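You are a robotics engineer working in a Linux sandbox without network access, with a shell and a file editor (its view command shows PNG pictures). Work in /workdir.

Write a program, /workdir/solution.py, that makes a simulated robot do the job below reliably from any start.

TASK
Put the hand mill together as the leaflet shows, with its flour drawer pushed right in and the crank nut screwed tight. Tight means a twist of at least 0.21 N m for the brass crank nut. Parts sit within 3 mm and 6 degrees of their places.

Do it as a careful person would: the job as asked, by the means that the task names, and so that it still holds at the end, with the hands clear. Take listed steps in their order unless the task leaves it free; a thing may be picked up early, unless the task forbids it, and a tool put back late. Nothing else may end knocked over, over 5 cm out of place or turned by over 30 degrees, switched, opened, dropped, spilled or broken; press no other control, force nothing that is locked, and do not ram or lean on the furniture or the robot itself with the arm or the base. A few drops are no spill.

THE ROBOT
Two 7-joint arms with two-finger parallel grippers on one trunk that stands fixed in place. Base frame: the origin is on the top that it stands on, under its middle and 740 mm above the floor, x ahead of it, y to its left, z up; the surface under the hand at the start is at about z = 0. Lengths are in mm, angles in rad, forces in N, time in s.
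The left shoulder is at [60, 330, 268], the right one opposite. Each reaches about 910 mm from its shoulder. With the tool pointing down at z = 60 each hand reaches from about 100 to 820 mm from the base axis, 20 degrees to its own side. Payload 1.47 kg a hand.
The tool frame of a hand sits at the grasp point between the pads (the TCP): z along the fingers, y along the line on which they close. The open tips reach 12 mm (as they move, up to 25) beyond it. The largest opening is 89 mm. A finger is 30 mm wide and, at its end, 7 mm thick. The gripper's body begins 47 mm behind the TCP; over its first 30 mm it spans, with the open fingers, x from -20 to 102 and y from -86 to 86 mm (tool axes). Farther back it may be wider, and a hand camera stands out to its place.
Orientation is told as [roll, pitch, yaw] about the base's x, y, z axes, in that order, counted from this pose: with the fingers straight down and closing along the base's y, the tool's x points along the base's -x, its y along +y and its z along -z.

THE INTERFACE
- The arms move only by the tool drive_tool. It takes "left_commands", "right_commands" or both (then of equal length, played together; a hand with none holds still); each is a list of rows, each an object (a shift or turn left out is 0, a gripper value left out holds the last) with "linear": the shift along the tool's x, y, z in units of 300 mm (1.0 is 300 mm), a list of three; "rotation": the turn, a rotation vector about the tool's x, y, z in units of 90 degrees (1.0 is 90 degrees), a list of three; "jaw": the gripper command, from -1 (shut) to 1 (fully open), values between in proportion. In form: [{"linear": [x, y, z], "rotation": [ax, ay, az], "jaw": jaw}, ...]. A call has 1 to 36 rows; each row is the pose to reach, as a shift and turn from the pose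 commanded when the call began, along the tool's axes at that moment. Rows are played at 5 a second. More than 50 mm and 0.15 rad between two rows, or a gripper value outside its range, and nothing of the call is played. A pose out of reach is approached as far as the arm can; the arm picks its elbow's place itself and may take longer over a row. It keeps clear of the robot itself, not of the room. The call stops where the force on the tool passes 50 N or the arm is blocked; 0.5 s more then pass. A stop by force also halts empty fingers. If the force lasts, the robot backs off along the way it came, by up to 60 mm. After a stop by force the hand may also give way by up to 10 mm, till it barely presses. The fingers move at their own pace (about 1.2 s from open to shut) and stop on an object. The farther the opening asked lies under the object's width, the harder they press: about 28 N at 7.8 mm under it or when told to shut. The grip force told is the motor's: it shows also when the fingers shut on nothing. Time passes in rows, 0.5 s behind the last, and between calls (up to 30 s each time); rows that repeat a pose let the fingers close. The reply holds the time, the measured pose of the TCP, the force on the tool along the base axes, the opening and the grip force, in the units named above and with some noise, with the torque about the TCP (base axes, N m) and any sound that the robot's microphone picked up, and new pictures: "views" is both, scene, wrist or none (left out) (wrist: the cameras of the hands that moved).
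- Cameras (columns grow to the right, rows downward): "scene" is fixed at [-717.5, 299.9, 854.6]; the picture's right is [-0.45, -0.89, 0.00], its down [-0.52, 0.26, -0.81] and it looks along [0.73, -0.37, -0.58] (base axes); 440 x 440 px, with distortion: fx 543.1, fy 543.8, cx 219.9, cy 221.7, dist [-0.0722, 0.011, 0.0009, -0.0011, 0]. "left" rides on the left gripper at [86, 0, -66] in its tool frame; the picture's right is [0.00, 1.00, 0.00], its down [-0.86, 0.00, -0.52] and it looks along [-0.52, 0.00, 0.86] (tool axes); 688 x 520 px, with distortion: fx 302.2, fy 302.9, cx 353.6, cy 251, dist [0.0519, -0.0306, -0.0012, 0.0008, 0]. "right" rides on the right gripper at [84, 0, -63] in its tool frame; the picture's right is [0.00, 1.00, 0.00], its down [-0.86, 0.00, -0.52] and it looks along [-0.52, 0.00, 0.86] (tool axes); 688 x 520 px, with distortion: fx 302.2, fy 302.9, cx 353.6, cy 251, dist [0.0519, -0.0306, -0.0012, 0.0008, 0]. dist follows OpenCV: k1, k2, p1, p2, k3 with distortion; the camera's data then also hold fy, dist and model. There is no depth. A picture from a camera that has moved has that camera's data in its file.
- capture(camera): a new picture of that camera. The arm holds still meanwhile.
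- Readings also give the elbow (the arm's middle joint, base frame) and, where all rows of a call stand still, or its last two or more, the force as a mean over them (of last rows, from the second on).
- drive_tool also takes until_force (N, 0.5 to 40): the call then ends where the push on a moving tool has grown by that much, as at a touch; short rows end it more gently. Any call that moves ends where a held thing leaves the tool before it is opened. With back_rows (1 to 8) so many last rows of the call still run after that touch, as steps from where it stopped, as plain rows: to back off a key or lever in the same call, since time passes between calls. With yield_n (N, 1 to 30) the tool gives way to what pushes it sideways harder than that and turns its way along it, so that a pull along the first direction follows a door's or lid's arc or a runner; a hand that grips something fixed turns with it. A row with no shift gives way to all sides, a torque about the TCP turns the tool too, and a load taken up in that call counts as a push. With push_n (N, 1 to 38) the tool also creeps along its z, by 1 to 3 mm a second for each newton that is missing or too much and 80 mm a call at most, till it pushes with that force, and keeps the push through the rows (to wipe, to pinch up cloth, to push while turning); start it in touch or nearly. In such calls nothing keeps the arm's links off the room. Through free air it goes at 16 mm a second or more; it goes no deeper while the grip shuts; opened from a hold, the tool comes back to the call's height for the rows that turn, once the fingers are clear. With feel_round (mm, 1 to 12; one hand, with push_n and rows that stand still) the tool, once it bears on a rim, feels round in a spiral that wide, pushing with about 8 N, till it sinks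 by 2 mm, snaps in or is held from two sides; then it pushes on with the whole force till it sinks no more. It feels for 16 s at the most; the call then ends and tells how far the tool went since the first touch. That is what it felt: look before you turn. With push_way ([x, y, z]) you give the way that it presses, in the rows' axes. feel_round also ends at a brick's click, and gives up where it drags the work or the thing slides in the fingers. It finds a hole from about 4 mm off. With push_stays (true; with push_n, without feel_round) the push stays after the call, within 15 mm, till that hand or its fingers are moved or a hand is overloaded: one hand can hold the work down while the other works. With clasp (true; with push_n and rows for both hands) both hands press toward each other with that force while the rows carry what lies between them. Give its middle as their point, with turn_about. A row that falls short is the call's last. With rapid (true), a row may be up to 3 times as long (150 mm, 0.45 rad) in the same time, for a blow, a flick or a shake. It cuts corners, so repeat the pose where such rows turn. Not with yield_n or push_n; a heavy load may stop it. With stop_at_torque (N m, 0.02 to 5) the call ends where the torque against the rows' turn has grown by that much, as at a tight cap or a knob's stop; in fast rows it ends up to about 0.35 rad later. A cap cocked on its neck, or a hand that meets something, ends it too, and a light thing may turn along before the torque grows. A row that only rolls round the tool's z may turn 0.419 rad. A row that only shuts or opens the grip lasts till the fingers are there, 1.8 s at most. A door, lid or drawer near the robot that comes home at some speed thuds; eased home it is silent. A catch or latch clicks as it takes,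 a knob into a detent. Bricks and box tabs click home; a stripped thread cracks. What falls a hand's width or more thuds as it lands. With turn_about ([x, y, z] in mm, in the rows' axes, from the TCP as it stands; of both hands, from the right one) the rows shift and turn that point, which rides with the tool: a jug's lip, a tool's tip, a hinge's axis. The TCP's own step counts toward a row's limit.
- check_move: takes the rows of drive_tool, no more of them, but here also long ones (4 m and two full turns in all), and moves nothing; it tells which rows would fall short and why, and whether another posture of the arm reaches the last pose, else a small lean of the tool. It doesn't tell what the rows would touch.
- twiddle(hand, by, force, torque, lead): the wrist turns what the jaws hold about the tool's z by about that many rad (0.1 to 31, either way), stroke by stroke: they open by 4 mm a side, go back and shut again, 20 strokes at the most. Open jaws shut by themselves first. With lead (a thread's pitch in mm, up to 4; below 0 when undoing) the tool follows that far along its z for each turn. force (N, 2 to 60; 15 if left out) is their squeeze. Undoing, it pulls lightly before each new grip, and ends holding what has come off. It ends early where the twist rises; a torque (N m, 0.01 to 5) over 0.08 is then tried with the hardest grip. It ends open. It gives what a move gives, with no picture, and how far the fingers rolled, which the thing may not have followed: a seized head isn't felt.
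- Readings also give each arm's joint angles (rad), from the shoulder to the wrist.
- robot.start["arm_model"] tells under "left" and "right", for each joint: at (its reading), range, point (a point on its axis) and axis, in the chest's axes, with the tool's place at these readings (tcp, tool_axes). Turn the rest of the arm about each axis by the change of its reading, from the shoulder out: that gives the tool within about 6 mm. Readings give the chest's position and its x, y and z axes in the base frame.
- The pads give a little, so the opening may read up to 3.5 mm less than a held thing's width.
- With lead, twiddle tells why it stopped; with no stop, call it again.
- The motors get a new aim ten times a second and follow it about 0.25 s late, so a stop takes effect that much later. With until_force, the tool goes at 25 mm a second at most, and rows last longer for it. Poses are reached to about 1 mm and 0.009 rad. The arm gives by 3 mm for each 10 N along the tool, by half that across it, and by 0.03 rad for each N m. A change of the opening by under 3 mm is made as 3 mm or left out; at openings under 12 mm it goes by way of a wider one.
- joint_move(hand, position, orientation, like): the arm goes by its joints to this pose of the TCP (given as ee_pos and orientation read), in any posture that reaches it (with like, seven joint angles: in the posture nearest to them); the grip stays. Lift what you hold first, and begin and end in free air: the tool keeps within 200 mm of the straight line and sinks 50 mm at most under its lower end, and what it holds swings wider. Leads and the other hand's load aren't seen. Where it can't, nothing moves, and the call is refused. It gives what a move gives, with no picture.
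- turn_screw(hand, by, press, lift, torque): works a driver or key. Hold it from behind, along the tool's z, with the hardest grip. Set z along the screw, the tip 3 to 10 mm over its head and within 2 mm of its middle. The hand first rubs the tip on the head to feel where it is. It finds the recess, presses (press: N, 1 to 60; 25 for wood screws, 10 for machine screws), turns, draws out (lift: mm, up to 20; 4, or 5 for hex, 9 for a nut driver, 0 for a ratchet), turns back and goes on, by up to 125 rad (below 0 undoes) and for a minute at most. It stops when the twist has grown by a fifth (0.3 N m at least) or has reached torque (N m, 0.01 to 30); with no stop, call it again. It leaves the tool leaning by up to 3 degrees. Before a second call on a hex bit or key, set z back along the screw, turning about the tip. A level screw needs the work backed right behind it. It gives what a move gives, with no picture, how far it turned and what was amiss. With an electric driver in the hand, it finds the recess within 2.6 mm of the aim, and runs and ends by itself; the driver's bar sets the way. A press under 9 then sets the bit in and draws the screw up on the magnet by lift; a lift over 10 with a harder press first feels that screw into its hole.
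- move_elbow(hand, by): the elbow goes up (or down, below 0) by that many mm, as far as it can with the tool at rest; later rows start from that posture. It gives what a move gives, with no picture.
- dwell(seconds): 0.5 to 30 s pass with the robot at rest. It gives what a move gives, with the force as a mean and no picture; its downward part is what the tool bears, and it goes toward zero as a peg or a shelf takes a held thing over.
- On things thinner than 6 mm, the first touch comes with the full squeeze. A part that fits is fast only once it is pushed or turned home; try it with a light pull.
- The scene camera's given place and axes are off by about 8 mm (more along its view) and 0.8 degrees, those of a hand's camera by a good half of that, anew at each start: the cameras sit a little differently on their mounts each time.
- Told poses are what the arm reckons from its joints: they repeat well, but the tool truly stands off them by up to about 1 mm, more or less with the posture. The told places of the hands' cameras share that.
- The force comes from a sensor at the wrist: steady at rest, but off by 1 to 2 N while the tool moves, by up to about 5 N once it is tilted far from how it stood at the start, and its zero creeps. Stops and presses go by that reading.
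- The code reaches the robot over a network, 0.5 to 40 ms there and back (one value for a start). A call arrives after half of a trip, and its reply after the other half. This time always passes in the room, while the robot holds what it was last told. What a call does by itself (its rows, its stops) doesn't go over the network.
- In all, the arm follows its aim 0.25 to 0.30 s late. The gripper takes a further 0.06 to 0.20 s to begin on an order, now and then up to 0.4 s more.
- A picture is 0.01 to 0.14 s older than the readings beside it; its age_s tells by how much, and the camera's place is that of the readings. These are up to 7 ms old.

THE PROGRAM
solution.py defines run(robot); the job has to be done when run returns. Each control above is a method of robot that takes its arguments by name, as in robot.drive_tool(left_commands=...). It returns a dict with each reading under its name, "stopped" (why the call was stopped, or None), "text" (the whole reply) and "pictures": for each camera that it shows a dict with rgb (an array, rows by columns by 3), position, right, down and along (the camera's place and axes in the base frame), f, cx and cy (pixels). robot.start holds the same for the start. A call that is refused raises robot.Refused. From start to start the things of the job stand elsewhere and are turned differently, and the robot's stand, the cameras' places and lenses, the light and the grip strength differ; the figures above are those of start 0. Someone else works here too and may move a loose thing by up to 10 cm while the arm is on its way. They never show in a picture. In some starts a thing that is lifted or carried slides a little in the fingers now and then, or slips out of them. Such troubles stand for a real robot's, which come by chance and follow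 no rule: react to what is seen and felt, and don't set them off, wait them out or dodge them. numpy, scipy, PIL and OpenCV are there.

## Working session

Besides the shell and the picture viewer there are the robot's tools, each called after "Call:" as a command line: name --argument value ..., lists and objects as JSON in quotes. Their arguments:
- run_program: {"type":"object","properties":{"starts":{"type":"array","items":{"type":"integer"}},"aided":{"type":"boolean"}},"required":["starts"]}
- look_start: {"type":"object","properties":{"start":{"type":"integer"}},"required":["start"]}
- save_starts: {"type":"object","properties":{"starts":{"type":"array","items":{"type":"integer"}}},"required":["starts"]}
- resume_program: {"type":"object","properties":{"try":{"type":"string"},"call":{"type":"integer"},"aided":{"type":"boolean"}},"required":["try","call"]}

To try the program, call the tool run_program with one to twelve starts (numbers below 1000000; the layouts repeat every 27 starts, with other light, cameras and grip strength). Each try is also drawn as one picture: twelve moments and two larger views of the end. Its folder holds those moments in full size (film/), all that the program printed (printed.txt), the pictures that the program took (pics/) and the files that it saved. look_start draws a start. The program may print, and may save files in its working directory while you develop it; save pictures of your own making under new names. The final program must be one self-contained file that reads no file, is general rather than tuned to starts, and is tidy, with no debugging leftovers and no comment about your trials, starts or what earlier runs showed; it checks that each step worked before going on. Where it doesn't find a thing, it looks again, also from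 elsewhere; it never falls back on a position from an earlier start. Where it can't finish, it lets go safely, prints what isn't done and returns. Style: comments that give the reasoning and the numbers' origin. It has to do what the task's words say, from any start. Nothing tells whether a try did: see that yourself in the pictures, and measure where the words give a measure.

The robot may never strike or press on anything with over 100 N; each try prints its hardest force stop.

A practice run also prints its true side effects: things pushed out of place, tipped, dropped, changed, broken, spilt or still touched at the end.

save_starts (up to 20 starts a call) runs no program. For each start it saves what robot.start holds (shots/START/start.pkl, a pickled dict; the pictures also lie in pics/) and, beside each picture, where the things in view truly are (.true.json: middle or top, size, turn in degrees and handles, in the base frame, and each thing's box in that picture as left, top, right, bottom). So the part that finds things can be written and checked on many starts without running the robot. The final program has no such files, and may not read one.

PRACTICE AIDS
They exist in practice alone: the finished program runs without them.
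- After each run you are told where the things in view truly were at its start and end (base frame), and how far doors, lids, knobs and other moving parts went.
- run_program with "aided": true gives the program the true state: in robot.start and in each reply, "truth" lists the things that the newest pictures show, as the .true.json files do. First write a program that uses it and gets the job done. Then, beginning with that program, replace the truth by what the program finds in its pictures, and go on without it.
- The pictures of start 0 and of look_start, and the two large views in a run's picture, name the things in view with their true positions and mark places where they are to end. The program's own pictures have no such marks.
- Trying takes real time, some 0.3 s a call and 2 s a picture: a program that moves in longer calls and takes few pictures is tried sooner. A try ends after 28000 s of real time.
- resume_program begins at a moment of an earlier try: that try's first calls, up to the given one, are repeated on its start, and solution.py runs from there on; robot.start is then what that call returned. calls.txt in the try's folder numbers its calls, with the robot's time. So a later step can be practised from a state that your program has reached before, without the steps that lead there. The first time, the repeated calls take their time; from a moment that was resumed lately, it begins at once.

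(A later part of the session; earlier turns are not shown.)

View /workdir/runs/039_start121/film.png

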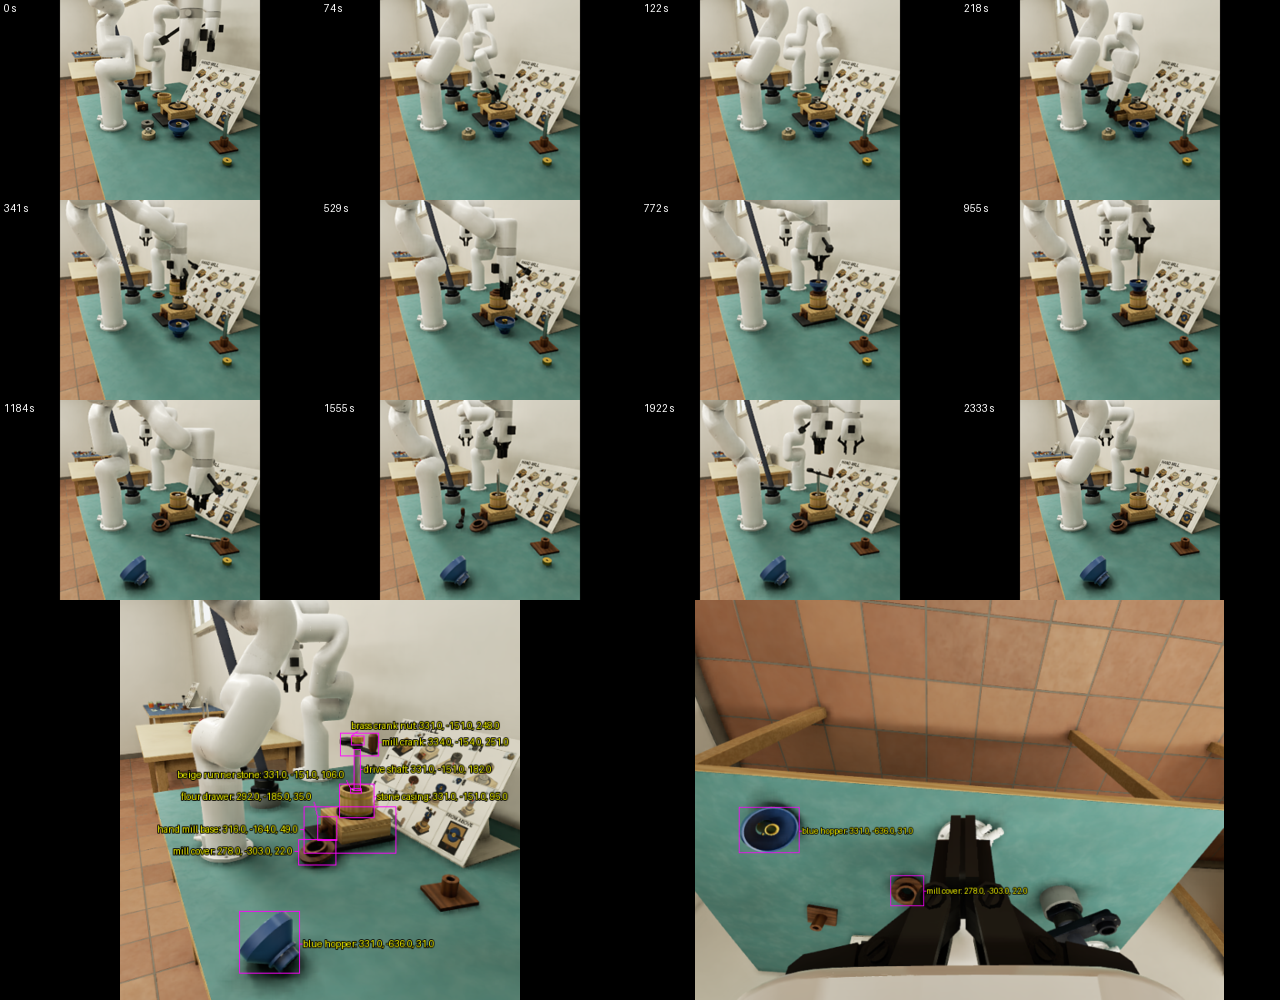

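```bash
cd /workdir/dev; d=$(ls -d /workdir/runs/039*start122); n=$(grep -n "met something" $d/trace.txt | head -1 | cut -d: -f1); sed -n "$((n-16)),$((n+34))p" $d/trace.txt | sed -E "s/ +/ /g" | cut -c1-260; grep -n "def pick_way" -B12 -A14 src/55_plan.py
```

```text
74 t=132.7 l play<straight<go<let_go 6 aim [ 0.3 -134.4 105.2] off [-0. 0.6 -0.2] [1. 1. 2.] F [ 0.6 -0.3 0.2] M [0.04 0.08 0.01] w 65.1 
75 t=134.8 l play<grip<go_to_push<push_drawer 1 aim [ 0.3 -134.4 105.2] off [-0. 0.7 0. ] [1. 1. 2.] F [ 0.5 -0.2 0.2] M [0.03 0.08 0.01] w 11.5 
76 t=136.0 l leg<<genexpr><try_travel<go_to_push 0 aim [ -42.6 -133.5 128. ] off [-0.1 -0.4 0. ] [-4. -1. -3.] F [ 0.8 -0.3 0.2] M [0.05 0.11 0. ] w 11.5 
# m check base 0.89 [ 0.3 -0.4 -0.3] [ 0. -0. -0.]
78 t=136.8 l play<straight<go<push_drawer 1 aim [ -43. -133.6 127.6] off [-0.4 -0.4 -0.4] [-4. 1. -4.] F [ 0.5 -0.3 0.1] M [ 0.05 0.07 -0.01] w 11.5 
79 t=140.2 l play<straight<push_drawer<advance 14 {'until_force': 5.0} aim [ -42.9 -133.6 72.6] off [-0.1 -0.2 0.3] [-4. 1. -4.] F [ 0.3 -0.3 0.4] M [0.04 0.03 0. ] w 11.5 
80 t=145.0 l play<straight<push_drawer<advance 21 {'until_force': 5.0} aim [ 6.2 -134.2 72.7] off [-0.3 -0. -0.6] [-4. 1. -4.] F [ 0.2 -0.2 0.2] M [0.03 0.04 0. ] w 11.5 
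81 t=148.4 l play<straight<push_drawer<advance 16 {'until_force': 5.0} aim [ 25.2 -134.4 72.7] off [6.8 0.4 1. ] [-2. 3. -3.] F [-0.7 -0.5 0.8] M [ 0.04 0.07 -0.01] w 11.5 stopped in row 15 (left hand): touch 
82 t=149.3 l play<straight<go<push_drawer 1 aim [ 12.3 -133.8 73.1] off [ 0.5 -0.5 0.1] [-1. -2. -0.] F [ 0.4 -0.6 0.3] M [ 0.09 0.05 -0.02] w 11.5 
83 t=150.5 l play<straight<go<push_drawer 3 aim [ 12.3 -133.8 128.1] off [-0.1 0. -0.5] [ 2. -2. -0.] F [ 0.5 -0.8 0.3] M [ 0.12 0.07 -0.02] w 11.5 
# m check base 0.94 [-0.1 -0.3 0.4] [ 0. -0. 0.]
# pushed 0.5242052090895015
# m push_drawer drawer 0.76 [0.7 1.1 0.1] [-0. 0. -0.]
# drawer sits [ 0.73 -69.1 15.05 -0. 0. -0. ]
# plan bed stone (np.float64(3.0), 'right', np.float64(0.2), array([ 0.3 , -0.38, 0.02, 2.76, -0.06, 0.96, -0.27])) False
85 t=154.2 l leg<leg<<genexpr><try_travel 0 aim [377.5 178.8 70. ] off [292.9 258.1 -93.1] [ 243. 227. 1245.] F [1. 0.8 3.3] M [ 0. -0.02 0.02] w 11.5 stopped (left hand): the force on the tool passed its limit at 50 N (the readings are from after the stop); t
# TROUBLE bed stone the left arm met something on its way
86 t=155.8 l play<grip<recover<_recover2 1 aim [ 102.2 -111.3 104.5] off [ 1.8 0.1 -0.5] [ 6. 0. -4.] F [1.2 1. 2.7] M [-0.02 0.07 0.03] w 67.6 {'stops so far': '1, the hardest at 50 N'}
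87 t=158.8 l play<rise<recover<_recover2 6 {'until_force': 15} aim [ 102.2 -111.3 164.5] off [1.5 0.1 1. ] [ 6. 0. -2.] F [ 0.4 -0.2 0.2] M [0.03 0.06 0. ] w 65.1 {'stops so far': '1, the hardest at 50 N'}
# m check base 0.92 [-0.2 0.1 -0.4] [-0. -0. -0.]
# m check bed stone 0.96 [-1.2 1.4 0.1] [-0. -0. 0.05]
# m check cover 0.97 [-0.2 1.7 -0.5] [-0. 0. -0.]
# m check crank 0.95 [0.9 0.1 0. ] [ 0. -0. 0.01]
# plan bed stone (np.float64(2.1), 'left', np.float64(0.4), array([-1.2 , 0.49, 0.07, 1.85, -0.5 , 0.51, 0.95])) False
89 t=163.5 l play<grip<pick<fetch 1 aim [ 102.2 -111.3 164.5] off [ 1.8 0.6 -0.3] [ 4. 0. -2.] F [ 0.4 -0.1 0.2] M [0.02 0.06 0. ] w 74.3 {'stops so far': '1, the hardest at 50 N'}
90 t=165.2 l leg<leg<<genexpr><try_travel 0 aim [ 149.9 -184.5 90.1] off [ 4.5 13.2 0.7] [-39. -9. 6.] F [-15.9 18.4 17.7] M [0.63 0.41 0.09] w 82.3 {'stops so far': '1, the hardest at 50 N'}
91 t=166.2 l leg<leg<<genexpr><try_travel 0 aim [ 308.8 -252.6 110. ] off [-54.8 175.1 -1.7] [-435. -193. 466.] F [-0.2 -0.5 2.8] M [-0.02 -0.09 -0.02] w 88.8 stopped (left hand): the force on the tool passed its limit at 50 N (the readings are from after the 
# TROUBLE bed stone the left arm met something on its way
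92 t=167.0 l play<grip<recover<_recover2 1 aim [ 140.9 -181.4 90. ] off [-0.2 0.1 0.2] [8. 1. 2.] F [0. 0. 1.7] M [ 0.05 0.01 -0.02] w 88.8 {'stops so far': '2, the hardest at 50 N'}
93 t=169.9 l play<rise<recover<_recover2 5 {'until_force': 15} aim [ 140.9 -181.4 150. ] off [-0.5 0.5 0.1] [8. 1. 2.] F [ 0.6 -0.4 0.4] M [ 0.06 0.05 -0.03] w 88.8 {'stops so far': '2, the hardest at 50 N'}
# m check base 0.0 [0. 0. 0.] [0. 0. 0.]
# m check bed stone 0.92 [-0.3 -0.5 -0.1] [-0. 0. -0.02]
# m check crank 0.93 [-0.2 0.3 -0.4] [ 0. 0. -0.01]
# found base [ 121. -153. 0.] err [-1. 0. 0.] tilt 0/0
# plan bed stone (np.float64(2.0), 'left', np.float64(0.4), array([-1.24, 0.49, 0.12, 1.84, -0.55, 0.53, -2.14])) False
95 t=178.4 l play<grip<pick<fetch 1 aim [ 140.9 -181.4 150. ] off [-0.6 0.5 0.5] [8. 1. 2.] F [ 0.4 -0.4 0.3] M [ 0.06 0.03 -0.02] w 74.1 {'stops so far': '2, the hardest at 50 N'}
96 t=182.7 l leg<<genexpr><try_travel<travel 0 aim [ 308.5 -252.9 110. ] off [-0.5 0.6 -0. ] [3. 3. 0.] F [ 0.4 -0.4 0.1] M [ 0.05 0.05 -0.03] w 74.1 {'stops so far': '2, the hardest at 50 N'}
# m check bed stone 0.97 [ 0.9 -0.6 0.2] [-0. 0. -0.03]
98 t=183.6 l play<straight<go<close_on 1 aim [ 309.2 -253.9 110. ] off [0.1 0.3 0.2] [2. 4. 0.] F [ 0.5 -0.4 0.3] M [ 0.07 0.06 -0.02] w 74.1 {'stops so far': '2, the hardest at 50 N'}
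99 t=188.8 l play<straight<close_on<pick 19 {'until_force': 5.0} aim [ 309.2 -253.9 35.4] off [ 0.3 0.2 -0.2] [ 2. 2. -1.] F [ 0.3 -0.2 0.4] M [ 0.04 0.04 -0.01] w 74.1 {'stops so far': '2, the hardest at 50 N'}
100 t=190.7 l play<grip<close_on<pick 1 aim [ 309.2 -253.9 35.4] off [-0.5 -0.3 -0.2] [0. 2. 1.] F [-0.5 0.2 2.7] M [0.04 0.06 0. ] w 57.5 {'stops so far': '2, the hardest at 50 N'}
101 t=193.2 l play<straight<go<pick 10 aim [ 309.2 -253.9 110. ] off [ 0.3 -0.9 -0.2] [0. 2. 1.] F [ 0.4 -0.2 -1.3] M [ 0.04 0.05 -0.02] w 57.5 {'stops so far': '2, the hardest at 50 N'}
# m measure_held bed stone 0.84 [0.2 0.2 0.4] [ 0. -0.01 -0. ]
103 t=194.7 l leg<leg<<genexpr><try_travel 0 aim [ 299.8 -199.6 179.1] off [-0.8 -0.4 -0.3] [-3. 0. 6.] F [ 0.8 -0.4 -0.7] M [ 0.07 0.09 -0.04] w 57.5 {'stops so far': '2, the hardest at 50 N'}
104 t=195.7 l leg<leg<leg<<genexpr> 0 aim [ 291.3 -166.1 215.1] off [ 0.2 -0.1 -0.5] [-1. 2. 2.] F [ 0.7 -0.4 -1.2] M [ 0.07 0.09 -0.05] w 57.5 {'stops so far': '2, the hardest at 50 N'}
105 t=196.8 l leg<leg<leg<<genexpr> 0 aim [ 280.1 -128.5 251.4] off [0.4 0. 0.2] [ 2. -0. -1.] F [ 0.3 -0.2 -1.1] M [ 0.03 0.02 -0.01] w 57.5 {'stops so far': '2, the hardest at 50 N'}
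106 t=197.7 l leg<leg<leg<<genexpr> 0 aim [ 243.3 -141.6 225.8] off [ 0.6 -0.6 0.2] [-1. -0. -5.] F [ 0.6 0. -1.4] M [ 0.02 0.07 -0.01] w 57.5 {'stops so far': '2, the hardest at 50 N'}
107 t=198.5 l leg<leg<leg<<genexpr> 0 aim [ 205.1 -149.6 200.6] off [ 0.3 -0.3 0.1] [-2. -2. -1.] F [ 1.1 0. -1.2] M [ 0.02 0.12 -0.02] w 57.5 {'stops so far': '2, the hardest at 50 N'}
108 t=199.4 l leg<leg<leg<<genexpr> 0 aim [ 166.6 -152.3 176. ] off [ 0.1 -0. 0.2] [-0. 3. 5.] F [ 0.8 -0.1 -0.9] M [ 0.02 0.08 -0.01] w 57.5 {'stops so far': '2, the hardest at 50 N'}
109 t=200.3 l leg<leg<leg<<genexpr> 0 aim [ 128.4 -149.8 152.1] off [ 0.1 -0.1 0.5] [-0. 3. -3.] F [ 0.4 -0.1 -0.9] M [ 0.02 0.03 -0.01] w 57.3 {'stops so far': '2, the hardest at 50 N'}
# m measure_held bed stone 0.79 [ 1.2 -0. 1.5] [ 0. -0.01 -0.01]
41-def equal_turns(count):
42-    return [upright(yaw=2 * np.pi * k / count) for k in range(count)]
43-
44-
45-def way_down(spot):
46-    return [raised(spot, 45), spot]
47-
48-
49-def way_along(tool):
50-    return [tool @ upright(z=-75), tool]
51-
52-
53:def pick_way(thing, grasp):
54-    """The tool's poses from where it looks at a part down to where it holds it."""
55-    tool = thing.pose @ grasp
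56-    return way_along(tool) if thing.fallen else [raised(tool, max(110 - tool[2, 3], 60)), tool]
57-
58-
59-def joint_distance(a, b):
60-    return np.linalg.norm((a - b) * SWEEP) / 600
61-
62-
63-class Planner:
64-    def __init__(self, room):
65-        self.room = room
66-        self.failed = []  # tool poses of grasps that came to nothing
67-
```

```bash
cd /workdir/dev; cat pic.py; ls /workdir/runs/039_start120/pics | sed -n '60,70p' | tr '\n' ' '; d=$(ls -d /workdir/runs/039*start124); tail -32 $d/trace.txt | grep -v "leg<" | sed -E "s/ +/ /g" | cut -c1-200; d=$(ls -d /workdir/runs/039*start126); grep -n "^#" $d/trace.txt | head -40 | cut -c1-150
```

```text
import sys,glob,cv2,numpy as np,pickle
# pic.py RUN:START call...   : pictures taken at (or just after) these calls
d=glob.glob('/workdir/runs/*'+sys.argv[1].replace(':','_start'))[0]
L=pickle.load(open(d+'/log.pkl','rb')); fs=sorted(glob.glob(d+'/pics/*.png'),key=lambda f:int(f.split('/')[-1].split('_')[0]))[3:]
print(len(L),len(fs)); ims=[]
for c in map(int,sys.argv[2:]):
    k=[i for i,e in enumerate(L) if e['call']>=c][0]; print(c,L[k]['call'],L[k]['where'],fs[k][-16:])
    ims.append(cv2.resize(cv2.imread(fs[k]),None,fx=.7,fy=.7,interpolation=cv2.INTER_AREA))
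while len(ims)%2 and len(ims)>1: ims.append(ims[0]*0)
cv2.imwrite('/workdir/dev/v.png',np.vstack([np.hstack(ims[i:i+2]) for i in range(0,len(ims),2)]))
164_right.png 169_right.json 169_right.png 172_right.json 172_right.png 178_right.json 178_right.png 184_right.json 184_right.png 193_right.json 193_right.png 364 t=752.2 r play<straight<go<on_nut 3 aim [ 221.2 -140.9 290.2] off [-0.3 -0.3 0.8] [ 0. -3. 2.] F [ 0.2 -0.1 -0.2] M [-0.01 0.02 0. ] w 44.0 
365 t=754.4 r play<straight<on_nut<turn_nut 8 {'until_force': 5.0} aim [ 221.2 -140.9 268.2] off [ 0.5 0.3 -0. ] [ 0. -3. 2.] F [-0.1 0.1 0.2] M [-0.01 -0.01 -0.01] w 44.0 
366 t=755.7 r play<grip<turn_nut<turn_crank_to 1 aim [ 221.2 -140.9 268.2] off [ 0.5 0.3 -0. ] [ 0. -3. 2.] F [0.2 0.1 0.4] M [-0.04 0.02 0.01] w 30.0 
367 t=761.9 r play<turn_nut<turn_crank_to<finish_nut 28 {'stop_at_torque': 0.2} aim [ 221.2 -140.9 268.2] off [ 0.2 -0.1 -0.1] [ 0. 2. -3.] F [ 0. -0.2 -0.3] M [-0.04 0. 0.04] w 30.0 
368 t=763.0 r play<grip<off_nut<turn_nut 1 aim [ 221.2 -140.9 268.2] off [ 0.2 -0.1 -0.1] [ 0. 2. -3.] F [ 0. 0.2 -0.2] M [-0.05 0. -0.01] w 44.0 
369 t=764.4 r play<straight<go<off_nut 4 aim [ 221.2 -140.9 313.2] off [ 0.3 0.2 -0. ] [ 2. 3. -3.] F [ 0. -0.1 -0.2] M [ 0. 0.01 -0.02] w 44.0 
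# m check base 0.75 [-0.3 1.2 0.1] [-0. 0. 0.]
# m look_at_nut nut 0.91 [ 0.2 -1.2 0.2] [-0. -0. -0.]
# m find_crank_turn crank 0.76 [ 0.2 -0.2 0.1] [-0.01 0.01 -0.01]
# crank to turn 1.276534279831923
# m check base 0.93 [-0.1 -0.8 -0.2] [-0. -0. -0.]
# m look_at_nut nut 0.89 [ 0.1 0.1 -0.3] [ 0. -0. 0.]
# m find_crank_turn crank 0.67 [-0.3 -0. 0.1] [-0. -0.01 0.01]
374 t=771.1 r play<straight<go<on_nut 3 aim [ 221.5 -142. 290. ] off [ 0.1 -0.5 0. ] [ 2. -2. 3.] F [ 0. 0. -0.1] M [-0.02 0.01 0. ] w 44.0 
375 t=773.2 r play<straight<on_nut<turn_nut 8 {'until_force': 5.0} aim [ 221.5 -142. 268. ] off [ 0.2 -0.6 0. ] [ 2. -2. 3.] F [-0.1 0. -0.1] M [-0.02 -0.01 0. ] w 44.0 
376 t=774.6 r play<grip<turn_nut<turn_crank_to 1 aim [ 221.5 -142. 268. ] off [ 0.1 -0.6 0.1] [ 2. -2. 3.] F [-0.1 0. 0.2] M [-0.02 0. 0. ] w 29.6 
377 t=777.3 r play<turn_nut<turn_crank_to<finish_nut 11 {'stop_at_torque': 0.2} aim [ 221.5 -142. 268. ] off [-0.5 -0.1 0.2] [ 2. -0. -2.] F [ 0. 0.1 -0.2] M [0.02 0.02 0.03] w 29.6 
378 t=778.5 r play<grip<off_nut<turn_nut 1 aim [ 221.5 -142. 268. ] off [-0.5 -0.1 0.2] [ 2. -0. -2.] F [ 0.1 0. -0.3] M [-0.02 0.02 0. ] w 43.6 
379 t=779.8 r play<straight<go<off_nut 4 aim [ 221.5 -142. 313. ] off [ 0.2 0.3 -0.2] [ 2. -0. -2.] F [-0.2 0.1 -0.2] M [-0.03 -0.03 -0.01] w 43.6 
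# m check base 0.71 [-0.5 0.1 0.2] [-0. 0. -0.]
# m look_at_nut nut 0.91 [ 0.2 -0.4 0.4] [-0. 0. 0.]
# m find_crank_turn crank 0.6 [-0.3 -0. -0.2] [-0. -0. -0.01]
# crank to turn 0.02104763194916881
# cpu 68 calls 386 pics 78 MB 411
9:#   found base [ 340. -254.    0.] err [1. 1. 0.] tilt 0/0
10:#   found drawer [181. -61.   0.] err [1. 0. 0.] tilt 0/0
11:#   found bed stone [ 491. -361.    0.] err [-0.  2.  0.] tilt 0/0
12:#   found runner stone [ 303. -425.    0.] err [1. 1. 0.] tilt 0/0
13:#   found casing [288. 229.   0.] err [ 0. -0.  0.] tilt 0/0
14:#   found cover [453.  21.   0.] err [-1.  1. -0.] tilt 0/0
15:#   found hopper [ 115. -453.    0.] err [2. 1. 0.] tilt 0/0
16:#   found holder [ 425. -498.    0.] err [1. 1. 0.] tilt 0/0
17:#   found crank [565. 163.   0.] err [-1.  1.  0.] tilt 0/0
18:#   found nut [ 236. -531.    0.] err [ 1.  1. -0.] tilt 0/0
19:#   found leaflet [ 664. -179.    0.] err [ 1.  2. -0.] tilt 0/0
20:# plan drawer (np.float64(3.4), 'left', np.float64(0.2), array([-1.67,  0.11,  0.29,  2.26,  0.15,  0.91, -2.37])) False
28:#   m check drawer 0.99 [0.3 2.  0. ] [-0.  0. -0.]
33:#   m measure_held drawer 0.91 [0.3 0.4 0.6] [ 0.  0. -0.]
34:# TROUBLE drawer there is no free way for the drawer
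36:#   m check base 0.99 [ 0.5 -0.8  0.5] [0. 0. 0.]
41:#   m measure_held drawer 0.91 [-0.   0.1 -0.1] [ 0. -0. -0.]
47:# plan drawer (np.float64(3.6), 'right', np.float64(0.4), array([ 1.9 ,  0.07, -0.56,  2.32, -0.22,  1.1 ,  2.63])) False
57:#   m check drawer 0.86 [ 0.9 -0.6 -0.9] [-0. -0. -0.]
62:#   m measure_held drawer 0.75 [-1.3  0.   0.1] [-0.   -0.01  0.01]
68:#   m measure_held drawer 0.85 [0.1 0.  0.2] [-0.    0.01 -0.  ]
69:#   m check base 0.86 [ 0.2  1.4 -0.1] [0. 0. 0.]
73:# apron -0.21864811066352274
80:#   m check base 1.0 [-0.4 -0.2 -1.1] [ 0.   -0.   -0.01]
87:#   m check base 0.98 [ 0.5  0.9 -0.1] [-0.  0.  0.]
88:# pushed -2.5792417175157993
89:#   m push_drawer drawer 0.0 [0. 0. 0.] [0. 0. 0.]
90:# drawer sits [  0.   -72.78  15.     0.     0.     0.  ]
91:# TROUBLE drawer the drawer is not right in
98:#   m check base 0.81 [-0.4 -1.5  1.1] [-0.01  0.   -0.  ]
99:#   m check bed stone 0.94 [ 0.3 -0.3 -0.3] [-0.    0.    0.02]
100:#   m check runner stone 0.9 [ 0.9 -0.3 -1.5] [0.   0.   0.01]
101:#   m check cover 0.92 [ 0.9  0.3 -0.1] [-0. -0. -0.]
102:#   m check hopper 0.82 [1.  1.2 0.4] [ 0. -0.  0.]
103:#   m check holder 1.0 [ 0.1  1.9 -0. ] [-0.   -0.    0.01]
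104:#   m check nut 0.91 [ 0.1  1.8 -0.5] [ 0. -0. -0.]
105:# TROUBLE ->  drawer [ 272. -242.   16.] err [1. 0. 1.] tilt 1/0 call 89
108:#   m check base 0.92 [ 0.2  1.1 -1.2] [ 0. -0.  0.]
115:#   m check base 0.96 [-0.3  0.1 -0.1] [ 0. -0.  0.]
116:# pushed -1.8897913871361425
```

```bash
cd /workdir/dev; cat src/50_room.py; cat data.py | head -60
```

```text
# ---------------------------------------------------------------------------------------------
# The room: what is where
# ---------------------------------------------------------------------------------------------
LOOKOUT_HEIGHT = 335.0  # the open fingers then pass 58 mm over the tallest thing, the leaflet
CLOSE_LOOK = 140.0  # from that far over a part, a pixel is 0.75 mm
LOOKOUT_TURNS = np.radians([-135, -45, 45, 135])  # of the last joint: four pictures all round
LOOKOUTS = [(560, -150), (560, 150), (380, -520), (380, 520), (200, -130), (200, 130)]
FOUND = 0.5  # of a thing that is there, 0.7 to 1 of the marks agree
SURE = 0.7
GLIMPSED = 0.35  # enough where a thing was felt or seen a moment ago
# Large things first: they tell what they hide, and where nothing else can stand.
SEARCH_ORDER = ["leaflet", "base", "casing", "hopper", "holder", "cover", "drawer", "runner stone",
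                "bed stone", "crank", "nut", "shaft"]


def moves(x=0, y=0, z=0, yaw=0, step=1.5, turn=0.03):
    """All moves up to so far either way, on a grid."""
    axes = [each * np.arange(-int(limit / each), int(limit / each) + 1)
            for limit, each in zip((x, y, z, yaw), (step, step, step, turn))]
    return np.array([upright(*move) for move in product(*axes)])


def searches_for(thing, reach):
    """For a thing on the table that may be reach mm off."""
    if thing.name == "leaflet":
        return [moves(y=reach, yaw=0.13, step=2, turn=0.01), moves(x=150, step=2)]
    if thing.name.endswith("stone"):
        # Its outline does not tell how its square is turned.
        return [moves(reach, reach, step=reach / 8), moves(yaw=0.8)]
    return [moves(reach, reach, yaw=0.07 * bool(thing.symmetry), step=reach / 8, turn=0.07)]


class Room:
    def __init__(self, robot):
        self.robot = robot
        self.things = mill_things()
        self.arms = [Arm(name, robot, self) for name in ("right", "left")]
        self.last_arm = self.arms[0]
        pictures = robot.start["pictures"]
        self.overview = [arm.view_of(pictures[arm.name]) for arm in self.arms]
        self.scene = View(pictures["scene"], None, np.zeros(6), self.robot_spheres())
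        self.been = np.zeros((0, 2))
        self.update_walls()
        # Till the things are found, anything up to the leaflet's height may stand anywhere.
        self.unknown = [block(210, 1200, -900, 900, 0, 263)]

    def other(self, arm):
        return self.arms[arm is self.arms[0]]

    def robot_spheres(self):
        mast = np.array(beads(0, (0, 0, 25), (0, 0, 85), 60, 2) + beads(0, (-5, 0, 110), (-170, 0, 750), 30, 22))
        # A camera that sits far back sees the front edge of its gripper's body.
        edge = [(12, y, -57.5, 10) for y in range(-40, 41, 8)]
        parts = [arm.spheres(arm.q, np.r_[hand_spheres(arm.opening), edge]) for arm in self.arms]
        parts.append((mast[:, 1:4], mast[:, 4]))
        return tuple(np.concatenate(arrays) for arrays in zip(*parts))

    def update_walls(self):
        """The wall stands behind the table, so it lies outside the convex hull of all the table
        that was seen and of the places where the arms were. A line is (nx, ny, d)."""
        self.table = seen_table(self.overview + [self.scene])
        self.table_edges = ConvexHull(self.table).equations
        self.been = np.r_[self.been, self.robot_spheres()[0][:, :2]]
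        lines = ConvexHull(np.r_[self.table, self.been]).equations
        self.walls = lines[lines[:, 0] > 0.3]

    def standing(self, without=()):
        return [thing for thing in self.things.values()
                if thing.pose is not None and not thing.held and thing not in without]

    def standing_solids(self, without=()):
        return [solid for thing in self.standing(without) for solid in placed(thing.pose, thing.solids)]

    def holder_of(self, thing):
        return next((arm for arm in self.arms if arm.load is thing), None)

    def pose_now(self, thing):
        return self.holder_of(thing).tool @ thing.in_hand if thing.held else thing.pose

    def place_of(self, thing):
        return self.pose_now(thing)[:3, 3]

    # --- Measuring ---------------------------------------------------------------------------

    def sighting(self, view, thing):
        others = self.standing_solids([thing])
        for arm in self.arms:
            if arm.load and arm.load is not thing:
                others += placed((view.tool if view.mount is arm.mount else arm.tool) @ arm.load.in_hand, arm.load.solids)
        return Sighting(view, thing, others)

    def sightings(self, views, thing):
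        """The thing in the four nearest pictures that show enough of it."""
        views = sorted(views, key=lambda view: np.linalg.norm(view.pose[:3, 3] - self.place_of(thing)))
        sightings = (self.sighting(view, thing) for view in views)
        return list(islice((each for each in sightings if len(each.edges) >= 8), 4))

    def measure(self, views, thing, searches=(), deviations=STANDING, about=np.eye(4), least=FOUND, reluctance=0.0):
        """Fits a thing to pictures. Tells the share of its marks that agree; if too few do, it
        tells 0 and the thing stays where it was taken to be.

        searches: lists of moves; from each in turn the best is taken before a fit. These and the
        deviations that the fit may make count in the frame about, given in the thing's axes.
        reluctance: how many more marks a move has to bring, by the square of its length.
        """
        before, play = (thing.pose, thing.in_hand), {thing: play_of(deviations, about)}
        for search in searches:
            costs = reluctance * (search[:, :3, 3] ** 2).sum(1)
            sightings, search = self.sightings(views, thing), about @ search @ inverse(about)
            if sightings:
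                thing.move(search[(sum(each.strength(each.pose @ search) for each in sightings) - costs).argmax()])
                fit(sightings, play, (3,))
        share = fit(self.sightings(views, thing), play, (3, 2))
        if share < least:
            thing.pose, thing.in_hand = before
        return share * (share >= least)

    def check(self, views, thing):
        """Measures a thing that should be within 8 mm of its pose; tells whether it is."""
        if thing.fallen:
            level = pose_of(thing.middle, thing.pose[:3, :3].T)
            return self.measure(views, thing, [moves(8, 8, yaw=0.07, step=1, turn=0.07)], LYING, level, GLIMPSED)
        return self.measure(views, thing, searches_for(thing, 8), STANDING if thing.on_table else PERCHED, reluctance=0.06)

    def calibrate(self, rounds):
        """Fits both hands' cameras and all things to the pictures together."""
        things = [thing for thing in self.standing() if thing.name not in ("shaft", "leaflet")]
        fingers = [finger_sighting(views) for views in rounds]
        play = {thing: play_of(STANDING) for thing in things} | {each.thing: RIGID for each in fingers}
        for reaches in ((10, 7), (5, 4), (3, 2)):
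            sightings = [self.sighting(view, thing) for view in self.overview for thing in things]
            fit(sightings + fingers, play, reaches, calibrate=True)
        for thing in things:
            thing.settle()

    # --- Finding -----------------------------------------------------------------------------

    def is_free(self, places):
        """Whether places lie on the table and beside all that is known to stand there."""
        feet = [drum(60, 0, 100, *arm.shoulder[:2]) for arm in self.arms]
        low = [(pose, size) for pose, size in MAST + feet + self.standing_solids() if pose[2, 3] - size[2] < 10]
        on_table = (places[..., :2] @ self.table_edges[:, :2].T + self.table_edges[:, 2]).max(-1) < 20
        return on_table & (Solids(low).distance(places + [0, 0, 1]).min(-1) > 4)

    def chart(self, views, cell):
        return Chart(views, self.table.min(0), self.table.max(0), cell)

    def guesses(self, thing, chart):
        """(score, pose) from a thing's colours. The stones' squares are too small to tell so."""
        looks_round = thing.name.endswith("stone") or not thing.symmetry
        yaws = np.arange(1 if looks_round else 48 // thing.symmetry) * np.pi / 24
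        thing.pose = None
        found = chart.guesses(thing, yaws, self.is_free, 10 if thing.name == "leaflet" else 4)
        return [(score, pose) for score, pose in found if score > 0.15]

    def locate(self, thing, chart, least):
        """Tries the guesses from a thing's colours against its edges, and keeps the best."""
        options = [(0, None)]
        for score, thing.pose in self.guesses(thing, chart):
            share = self.measure(chart.views, thing, searches_for(thing, 3 * chart.cell), least=least)
            options.append((score * share, thing.pose))
        thing.pose = max(options, key=first)[1]
        if thing.pose is not None:
            thing.settle()

    def locate_all(self, things, views, least):
        """Tells which of the things are still missing."""
        fine, coarse = self.chart(views, 4), self.chart(views, 12)
        for thing in sorted(things, key=lambda thing: SEARCH_ORDER.index(thing.name)):
            if not thing.fallen:
                self.locate(thing, coarse if thing.name == "leaflet" else fine, least)
        return [thing for thing in things if thing.pose is None]

    def locate_fallen(self, thing, views):
        """Outlines tell roughly how a part may lie, its edges decide. Tells the share that agrees."""
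        hunt, options = Hunt(thing, views, self.standing([thing])), [(-np.inf, 0, None)]
        deviations, middle = [3, 3, 3, 4 / thing.radius, 4 / thing.radius, 0.2], pose_of(thing.middle)
        for place in hunt.places():
            for thing.pose in hunt.poses_near(place):
                fit(self.sightings(views, thing), {thing: play_of(deviations, middle)}, (6, 4))
                share = self.measure(views, thing, [moves(z=3, yaw=0.8)] * (thing.symmetry == 4), deviations, middle, 0)
                # The marks for it, less those against it: upside down, the nut has just a few more.
                marks = (2 * share - 1) * sum(len(each.edges) for each in self.sightings(views, thing))
                options.append((marks + 500 * hunt.scores(thing.pose[None])[0], share, thing.pose))
        _, share, thing.pose = max(options, key=first)
        return share

    def hunt(self, thing, views):
        """Looks for a part any way up, and makes sure from close by. Tells whether it was found."""
        fallen, thing.fallen = thing.fallen, True
        for look in range(4):
            share = self.locate_fallen(thing, views)
            if look and share > FOUND:
                if thing.name == "casing" and thing.pose[2, 2] < 0:
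                    thing.move(upright(z=thing.height) @ DOWN)  # It is the same either way up.
                if thing.on_table:
                    thing.settle()
                return True
            if share < (0.4 if look else 0.25):
                break
            *place, height = carried(thing.pose, thing.middle)
            views = self.look_from(place, height + CLOSE_LOOK) or views
        thing.pose, thing.fallen = None, fallen
        return False

    def find(self, things, views, near=()):
        """Locates things; till all are found, the hands look from further places. Gives all the views.

        near: once parts have been handled, the places to look first. Parts may then lie any way up.
        """
        before, newest = {thing: thing.pose for thing in things}, views
        for thing in things:
            thing.pose = None
        lookouts = list(near) + sorted(LOOKOUTS, key=lambda place: cdist([place], near).min()) if near else LOOKOUTS
        for count, place in enumerate(lookouts + [None]):
            things = self.locate_all(things, views, SURE if count < 3 else FOUND)
            if near and newest:
                things = [thing for thing in things
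                          if not (thing.name in UNDERSIDES and (thing.fallen or count) and self.hunt(thing, newest))]
            # The leaflet matters only as something in the way.
            if place is None or (all(thing.name == "leaflet" for thing in things) and count >= 2 * len(things)):
                break
            newest = self.look_from(place)
            views = views + newest
        for thing in things:
            thing.pose = before[thing]  # The arms still keep clear of where it was last seen.
        missing = [thing.name for thing in things if thing.name != "leaflet"]
        if missing:
            raise Trouble("cannot find the " + ", ".join(missing))
        return views

    # --- Looking round -----------------------------------------------------------------------

    def go_to_lookout(self, arm, wanted, height=LOOKOUT_HEIGHT):
        """Takes the hand as near to a place over the table as it can turn all round there."""
        clearance = arm.clearance()
        places = np.concatenate([grid_points(np.arange(60, 700, 40.0), np.arange(-600, 601, 40.0), z).reshape(-1, 3)
                                 for z in np.arange(height, max(height + 60, LOOKOUT_HEIGHT + 30), 60)])
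        for place in places[np.argsort(np.linalg.norm(places - [*wanted, height], axis=1))[:600]]:
            x, y, _ = place - arm.shoulder
            options = arm.postures(upright(*place, np.arctan2(y, x) + np.pi) @ DOWN)
            if len(options) and arm.strain(options).min() < 1:
                turning = np.tile(options[arm.strain(options).argmin()], (13, 1))
                turning[:, 6] = np.linspace(LOOKOUT_TURNS[0], LOOKOUT_TURNS[-1], 13)
                if clearance.of_postures(turning).min() > TRAVEL_SLACK:
                    return arm.try_travel(turning[0 if arm.q[6] < 0 else -1])
        return False

    def look_round(self, arm):
        """Pictures from where the hand is, with the last joint turned as far round as there is room."""
        views, clearance = [], arm.clearance()
        for turn in LOOKOUT_TURNS[::1 if arm.q[6] < 0 else -1]:
            goal = np.r_[arm.q[:6], turn]
            if abs(arm.q[6] - turn) < 0.1 or (clearance.of_postures(np.linspace(arm.q, goal, 20)).min() > 5
                                              and arm.leg(arm.q, goal)):
                views.append(arm.look())
        return views or [arm.look()]

    def look_from(self, place, height=LOOKOUT_HEIGHT):
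        """The pictures that the nearer free hand takes over a place, if it gets there."""
        arm = min(self.arms, key=lambda arm: (bool(arm.load), np.linalg.norm(arm.shoulder[:2] - place)))
        self.make_way_for(arm)
        return self.look_round(arm) if self.go_to_lookout(arm, place, height) else []

    def survey(self):
        for arm in sorted(self.arms, key=lambda arm: -arm.mirror * arm.tool[1, 3]):
            self.go_to_lookout(arm, (320, -230 * arm.mirror))
        rounds = [self.look_round(arm) for arm in self.arms]
        for views in rounds:
            calibrate_by_fingers(views)
            self.overview += views
        self.update_walls()
        for arm in self.arms:
            self.choose_home(arm)
        # The fingers tell little about a camera's tilt; the plainest things, found by colour, do.
        chart = self.chart(self.overview, 5)
        for name in ("base", "casing", "drawer", "cover", "runner stone", "bed stone", "crank", "nut"):
            self.things[name].pose = max(self.guesses(self.things[name], chart), key=first, default=(0, None))[1]
        self.calibrate(rounds)
        shaft = self.things["shaft"]
        self.find([thing for thing in self.things.values() if thing is not shaft], self.overview)
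        self.calibrate(rounds)
        shaft.pose = self.things["holder"].pose @ IN_HOLDER
        self.unknown = []

    def choose_home(self, arm):
        """The arm waits drawn in, high up and turned away from the middle of the table."""
        clearance = arm.clearance()
        for bearing in np.radians([90, 110, 70, 130, 50, 150, 30]) * -arm.mirror:
            place = arm.shoulder + rot_z(bearing) @ [290, 0, LOOKOUT_HEIGHT - arm.shoulder[2]]
            options = arm.postures(upright(*place, bearing + np.pi) @ DOWN)
            arm.home = options[arm.strain(options).argmin()]
            if clearance.of_postures(arm.home[None])[0] > TRAVEL_SLACK:
                return
        arm.home = arm.q

    def make_way_for(self, arm):
        other = self.other(arm)
        if not other.load and not is_near(other.tool, other.tool_at(other.home), 10, 0.1):
            other.travel(other.home)


def finger_sighting(views):
    """The fingers are the one thing that stays dark in all pictures of a hand's camera."""
    view = copy.copy(views[0])
    view.smooth = np.max([each.smooth for each in views], axis=0)
    view.sight = np.full_like(view.sight, 1e4)
    return Sighting(view, open_fingers())


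def calibrate_by_fingers(views):
    """A camera that sits 10 mm off sees the fingers 30 px off, so the fit begins at many places."""
    mount, results = views[0].mount, []
    for shift in product((0, -7, 7), (0, -7, 7), (0, -10, 10, -20, 20)):
        mount[:] = *shift, 0, 0, 0
        fingers = finger_sighting(views)
        share = fit([fingers], {fingers.thing: RIGID}, (25, 12, 6, 3), calibrate=True)
        results.append((share, mount.copy()))
        if share > 0.95:
            break
    mount[:] = max(results, key=first)[1]
    for view in views:
        view.draw_robot()
from common import *
class FakeRoom: pass
_B={}
def builds(s):
    if s not in _B:
        st=pickle.load(open(f'/workdir/shots/{s%27}/start.pkl','rb')); _B[s]={n:Build(n,st) for n in('left','right')}
    return _B[s]
MASTB=np.array(beads(0, (0, 0, 25), (0, 0, 85), 60, 2) + beads(0, (-5, 0, 110), (-170, 0, 750), 30, 22))
def load(run):
    d=glob.glob('/workdir/runs/*'+run.replace(':','_start'))[0]; s=int(d.split('start')[1])
    L=pickle.load(open(d+'/log.pkl','rb')); fs=[f for f in sorted(glob.glob(d+'/pics/*.png'),key=lambda f:int(os.path.basename(f).split('_')[0])) if not os.path.basename(f).startswith('000')]
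    assert len(fs)==len(L),(run,len(fs),len(L))
    for e,f in zip(L,fs): e['file']=f; e['s']=s; e['run']=run
    return L
def view(e,mount):
    pic=dict(e['pic'],rgb=cv2.imread(e['file'])[...,::-1]); B=builds(e['s'])
    tool=told_pose(pic)@inverse(e['camera']); parts=[(MASTB[:,1:4],MASTB[:,4])]
    for n,b in B.items():
        h=np.r_[hand_spheres(e['opening'][n]),[(12, y, -57.5, 10) for y in range(-40, 41, 8)]]; c,r=b.spheres(e['q'][n],h)
        if n==e['arm']: c[len(LINKS):]=carried(tool,h[:,:3])
        parts.append((c,r))
    return View(pic,tool,mount,tuple(np.concatenate(a) for a in zip(*parts)))
def scene_of(e):
    """things at their true poses for this picture; the held one in hand"""
    T=mill_things(); TP=true_poses([t for t in e['all_truth'].values() if t['tilt']<3])
    for n,p in TP.items(): T[n].pose=p
    if e['load']:
        n,ih=e['load']; th=T[n]; ih=ih.copy(); now=true_poses(e['truth']).get(n)
        if now is not None: ih=upright(z=(inverse(e['tool'])@now)[2,3]-ih[2,3])@ih
        th.in_hand=ih; th.pose=None
    return T
def sight(v,T,th):
    oth=[s for o in T.values() if o is not th and (o.pose is not None or o.held) for s in placed(v.tool@o.in_hand if o.held else o.pose,o.solids)]
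    return Sighting(v,th,oth)
```

```bash
cd /workdir/dev; sed -n 1,40p src/55_plan.py; sed -n 63,155p src/55_plan.py; cat sim.py
```

```text
# ---------------------------------------------------------------------------------------------
# Choosing the hand and the grasp
# ---------------------------------------------------------------------------------------------
TURNS = 16  # how many ways round a round part the hand may take it
EASY = 3.5  # a plan that costs less keeps both postures well off the joints' ends
FINGER_HALF_WIDTH = 15.0
SIDES, ENDS = (4, 12), (0, 8)  # turns that close the fingers along a part's x, and along its y


class Grip:
    """A way to hold a part."""

    def __init__(self, width, opening, tips, lean, at=(0, 0), turns=range(TURNS), frame=np.eye(4)):
        """width: what the fingers close on; opening: theirs as they come; tips: their height over
        the part's foot; lean: the most that the hand may lean; turns: in 16ths of a circle; frame:
        that in which all this counts, in the part's axes."""
        self.width, self.opening, self.tips = width, opening, tips
        self.lean, self.at, self.turns, self.frame = lean, at, turns, frame
        self.release = min(opening, width + 9)

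    def tool(self, turn, lean):
        """The tool's pose in the part's axes. Leaning keeps the tips' lower corner at its height."""
        tips = upright(*self.at, self.tips + FINGER_HALF_WIDTH * abs(np.sin(lean)), 2 * np.pi * turn / TURNS)
        return self.frame @ tips @ DOWN @ pose_of(turn=rot_y(lean)) @ upright(z=-finger_reach(self.width))

    def leaves_clear(self, thing, lean, turn):
        """Whether the hand keeps off all of the part but what the fingers are meant to hold."""
        spheres, solids = hand_spheres(self.width), Solids(thing.solids)
        straight, leaning = (solids.distance(carried(self.tool(turn, each), spheres[:, :3])) - spheres[:, 3:]
                             for each in (0, lean))
        finger = spheres[:, 3] < 15
        beside = straight[finger].min(0) > 2.5
        return leaning[~finger].min() > 4 and leaning[finger][:, beside].min(initial=9) > 2.5


Plan = namedtuple("Plan", "cost arm grip grasp posture")


class Planner:
    def __init__(self, room):
        self.room = room
        self.failed = []  # tool poses of grasps that came to nothing

    def failures(self, tool):
        return sum(is_near(tool, failed, 15, 0.5) for failed in self.failed)

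    def clearance(self, arm, opening, **options):
        """For an arm that works while the other one waits."""
        return Clearance(arm, opening, other_q=self.room.other(arm).home, **options)

    def to_place(self, arm, thing, grip, grasp, way):
        """(cost, posture) for taking a held part along a way, or None."""
        clearance = self.clearance(arm, grip.release, load=placed(inverse(grasp), thing.solids),
                                   skip=[thing.name], load_skip=["base", "crank", "holder"][:2 + (thing.name == "shaft")])
        return clearance.best_posture([pose @ grasp for pose in way])

    def carry(self, thing, grips, way, turns, suits=None):
        """The arm and grasp that suit both a part's place and the way it is to go, or None.

        grips: best first. turns: those of the part that are equally good there. suits: a further
        test of the arm and its posture there. The hand leans only as far as it has to.
        """
        best = None
        for lean in np.arange(0, 1.1, 0.2):
            for arm, grip, signed in product(self.room.arms, grips, {lean, -lean}):
                if lean < grip.lean + 0.01:
                    plans = [plan._replace(cost=plan.cost + 0.3 * grips.index(grip))
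                             for plan in self.with_grip(arm, thing, grip, signed, way, turns, suits)]
                    best = min(plans + [best] * bool(best), default=None, key=first)
            if best and best.cost < EASY:
                break
        return best

    def with_grip(self, arm, thing, grip, lean, way, turns, suits):
        clearance = self.clearance(arm, grip.opening, skip=[thing.name])
        plans, places = [], {}
        for turn in grip.turns:
            grasp = grip.tool(turn, lean)
            pick = grip.leaves_clear(thing, lean, turn) and clearance.best_posture(pick_way(thing, grasp))
            failures = self.failures(thing.pose @ grasp)
            for k, turned in enumerate(turns if pick else []):
                # With an upright round part, only the hand's own turn matters.
                key = (turn, k) if thing.symmetry == 1 else (turn + k * TURNS // len(turns)) % TURNS
                if key not in places:
                    place = self.to_place(arm, thing, grip, grasp, [pose @ turned for pose in way])
                    places[key] = place if place and (not suits or suits(arm, place[1])) else None
                if places[key]:
                    cost = pick[0] + places[key][0] + 0.5 * joint_distance(pick[1], places[key][1])
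                    plans.append(Plan(cost + 1.5 * abs(lean) + 2 * failures, arm, grip, grasp, pick[1]))
        return plans

    def free_spots(self, thing, keep_off=()):
        """Poses at which a part could stand, with room for the fingers round it: first those that
        are near it and lie well for both arms. keep_off: points to stay 170 mm away from."""
        places = grid_points(np.arange(140, 660, 30.0), np.arange(-560, 561, 30.0), 0).reshape(-1, 3)
        radius = np.linalg.norm(outline_points(thing.solids)[:, :2], axis=1).max()
        gap = Solids(MAST + self.room.standing_solids([thing])).distance(places + [0, 0, 8]).min(1) - radius
        edges = self.room.table_edges
        free = (gap > 22) & ((places[:, :2] @ edges[:, :2].T + edges[:, 2]).max(1) < -radius - 30)
        for point in keep_off:
            free &= np.linalg.norm(places[:, :2] - point[:2], axis=1) > 170
        reach = np.array([np.linalg.norm(places[:, :2] - arm.shoulder[:2], axis=1) for arm in self.room.arms])
        free &= reach.min(0) > 200
        cost = (np.maximum(np.abs(reach - 420) - 130, 0).sum(0) + 2 * np.maximum(50 - gap, 0)
                + 0.3 * np.linalg.norm(places - self.room.place_of(thing), axis=1))
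        spots = []
        for place in places[free][np.argsort(cost[free])]:
            if all(np.linalg.norm(place - spot) > 70 for spot in spots):
                spots.append(place)
        yaws = np.arange(4) * np.pi / 2 + 0.4 if thing.symmetry == 1 else [0.0]
        return [upright(*spot, yaw) for spot in spots[:8] for yaw in yaws]

    def crank_stop(self, helper, axis, other_q):
        """(cost, posture, way, bearing) for a hand to lay its shut fingers into the path of the crank's
        knob, or None. It comes from the side, under the other hand, which turns above the nut."""
        clearance = Clearance(helper, 0, skip=["crank", "nut"], other_q=other_q)
        x, y = helper.shoulder[:2] - axis[:2, 3]
        best = None
        for bearing in np.arctan2(y, x) + np.radians([0, 30, -30, 60, -60, 90, -90]):
            for dip in (0.0, 0.3):
                for roll in (np.pi, np.pi / 2, -np.pi / 2, 0):
                    # The knob passes from 59 to 81 mm out and up to 46 mm over the crank's foot,
                    # the counterweight up to 13 mm.
                    tips = axis @ upright(yaw=bearing) @ pose_of((56, 0, 33), rot_y(-np.pi / 2 - dip) @ rot_z(roll))
                    way = [tips @ upright(z=-finger_reach(0) - back) for back in (60, 0)]
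                    plan = clearance.best_posture(way)
                    if plan and (best is None or plan[0] < best[0]):
                        best = (*plan, way, bearing)
            if best and best[0] < EASY / 2:
                break
        return best
"""Offline run of the whole job with perfect sight and a kinematic robot: tests the planning only."""
from data import *
import common, traceback
G=common.__dict__
QUIET=True
_p=print
def pr(*a,**k):
    if not QUIET or a[0]=='TROUBLE' or str(a[0]).startswith(('Not','Also')): _p('   ',*a,**k)
G['print']=pr
SURVEYS={0:'019:0',1:'019:1',3:'019:3',4:'019:4',6:'019:6',8:'019:8',11:'019:11',12:'019:12',15:'019:15',2:'012:2',5:'012:5',7:'018:7',9:'012:9',10:'014:10',13:'018:13',16:'014:16',14:'020:14'}
try: SURVEYS.update(eval(open('/workdir/dev/surveys.txt').read()))
except FileNotFoundError: pass
def table_of(s):
    f=f'/tmp/table{s}.npy'
    if os.path.exists(f): return np.load(f)
    if s not in SURVEYS: return None
    es=[x for x in load(SURVEYS[s]) if x['where']=='look_round'][:8]; t=seen_table([view(e,es[-1]['mount']*0) for e in es]); np.save(f,t); return t
class Fake:
    class Refused(Exception): pass
    def __init__(s,start):
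        s.start=start; s.B={n:Build(n,start) for n in('left','right')}; s.n=0
        s.q={n:np.array(start[n+'_joint angles'])*s.B[n].signs for n in s.B}; s.w={n:88.8 for n in s.B}; s.carried=[]
    def reply(s,**k):
        r={'stopped':None}; s.n+=1
        for n,b in s.B.items():
            t=b.tool_at(s.q[n]); r.update({n+'_ee_pos':t[:3,3],n+'_orientation':Rotation.from_matrix((t@DOWN)[:3,:3]).as_euler('xyz'),n+'_joint angles':s.q[n]*b.signs,n+'_grip_width':s.w[n],n+'_contact_force':[0,0,0],n+'_moment':[0,0,0]})
        r.update(k); return r
    def joint_move(s,hand,position,orientation,like):
        s.q[hand]=np.array(like)*s.B[hand].signs; a=s.arm(hand)
        if a.load: s.carried.append((a.load.name,(s.B[hand].tool_at(s.q[hand])@a.load.in_hand)[:3,3]))
        return s.reply()
    def arm(s,n): return [a for a in s.job.room.arms if a.name==n][0]
    def ik(s,n,goal):
        b=s.B[n]; q=s.q[n].copy()
        for _ in range(12):
            t=b.tool_at(q); e=six_of(inverse(t)@goal)*[1,1,1,200,200,200]
            if np.abs(e).max()<0.01: break
            J=np.array([six_of(inverse(t)@b.tool_at(q+1e-5*d))*[1,1,1,200,200,200]/1e-5 for d in np.eye(7)]).T
            W=np.diag(np.clip(b.room_to_limits(q)/0.15,0.02,1))
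            q=np.clip(q+W@J.T@np.linalg.solve(J@W@J.T+np.eye(6),e),b.low,b.high)
        s.q[n]=q
    def drive_tool(s,**k):
        n='left' if 'left_commands' in k else 'right'; a=s.arm(n); rows=k[n+'_commands']; aim=a.aim; who=sys._getframe(3).f_code.co_name
        for row in rows:
            s.ik(n,aim@small_move(np.r_[np.array(row['linear'])*300,np.array(row['rotation'])*np.pi/2]))
            if 'jaw' in row: s.w[n]=(row['jaw']+1)/2*OPEN if row['jaw']>-1 or sys._getframe(4).f_code.co_name=='tighten' else a.hold.width
        if 'stop_at_torque' in k:
            c=s.job.things['crank']
            if k['stop_at_torque']>0.21: return s.reply(stopped='torque')
            c.pose=c.pose@upright(yaw=-np.linalg.norm(rows[-1]['rotation'])*np.pi/2)
        return s.reply()
    def twiddle(s,hand,by,**k): return s.reply(**{'fingers rolled':by})
def truth_poses(s):
    TP=true_poses(list(truth_of(s).values()))
    if s in SURVEYS: TP={**true_poses(list([x for x in load(SURVEYS[s]) if x['where']=='look_round'][7]['all_truth'].values())),**TP}
    if 'holder' not in TP and 'shaft' in TP: TP['holder']=raised(TP['shaft'],-8)
    return TP
def setup(s,seed=None):
    st=pickle.load(open(f'/workdir/shots/{s}/start.pkl','rb')); rb=Fake(st); TP=truth_poses(s); tab=table_of(s)
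    G['seen_table']=_seen
    if tab is None: tab=np.array([p[:2,3]+d for p in TP.values() for d in ((80,0),(-80,0),(0,80),(0,-80))])
    job=rb.job=Job(rb); room=job.room; first_table=room.table
    G['seen_table']=lambda v: np.r_[first_table,tab]
    def find(things,views,near=(),toppled=False):
        for t in things:
            if t.pose is None and t.name in TP: t.pose=TP[t.name]
    room.find=find; room.calibrate=lambda r:None; room.guesses=lambda *a:[]; room.chart=lambda *a:None
    room.measure=lambda *a,**k:1.0; room.sightings=lambda *a:[]
    job.find_crank_turn=lambda v:1
    return job,rb,TP
_seen=seen_table
G['calibrate_by_fingers']=lambda v:None
Arm.look=lambda self:FakeRoom()
if __name__=='__main__':
    args=[a for a in sys.argv[1:] if a!='-v']; QUIET='-v' not in sys.argv
    for a in args:
        s,_,seed=a.partition('.'); s=int(s); t=time.time(); job,rb,TP=setup(s)
        if len(TP)<11: _p(s,'truth lacks',set(mill_things())-set(TP))
        if seed:
            rng=np.random.default_rng(int(seed)); persist=job.persist
            def persist2(step):
                th=job.things[step.name]
                if step.name!='shaft':
                    for _ in range(50):
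                        p=upright(*rng.normal(0,55,2))@th.pose@upright(yaw=rng.uniform(-.5,.5)); pts=carried(p,outline_points(th.solids)); e=job.room.table_edges
                        feet=[drum(70,0,100,*a.shoulder[:2]) for a in job.room.arms]
                        if Solids(MAST+feet+job.room.standing_solids([th])).distance(pts).min()>10 and (pts[:,:2]@e[:,:2].T+e[:,2]).max()<0: th.pose=p; break
                persist(step)
            job.persist=persist2
        try: job.run()
        except Exception: traceback.print_exc()
        _p(a,'calls',rb.n,round(time.time()-t),'s',flush=True)
```

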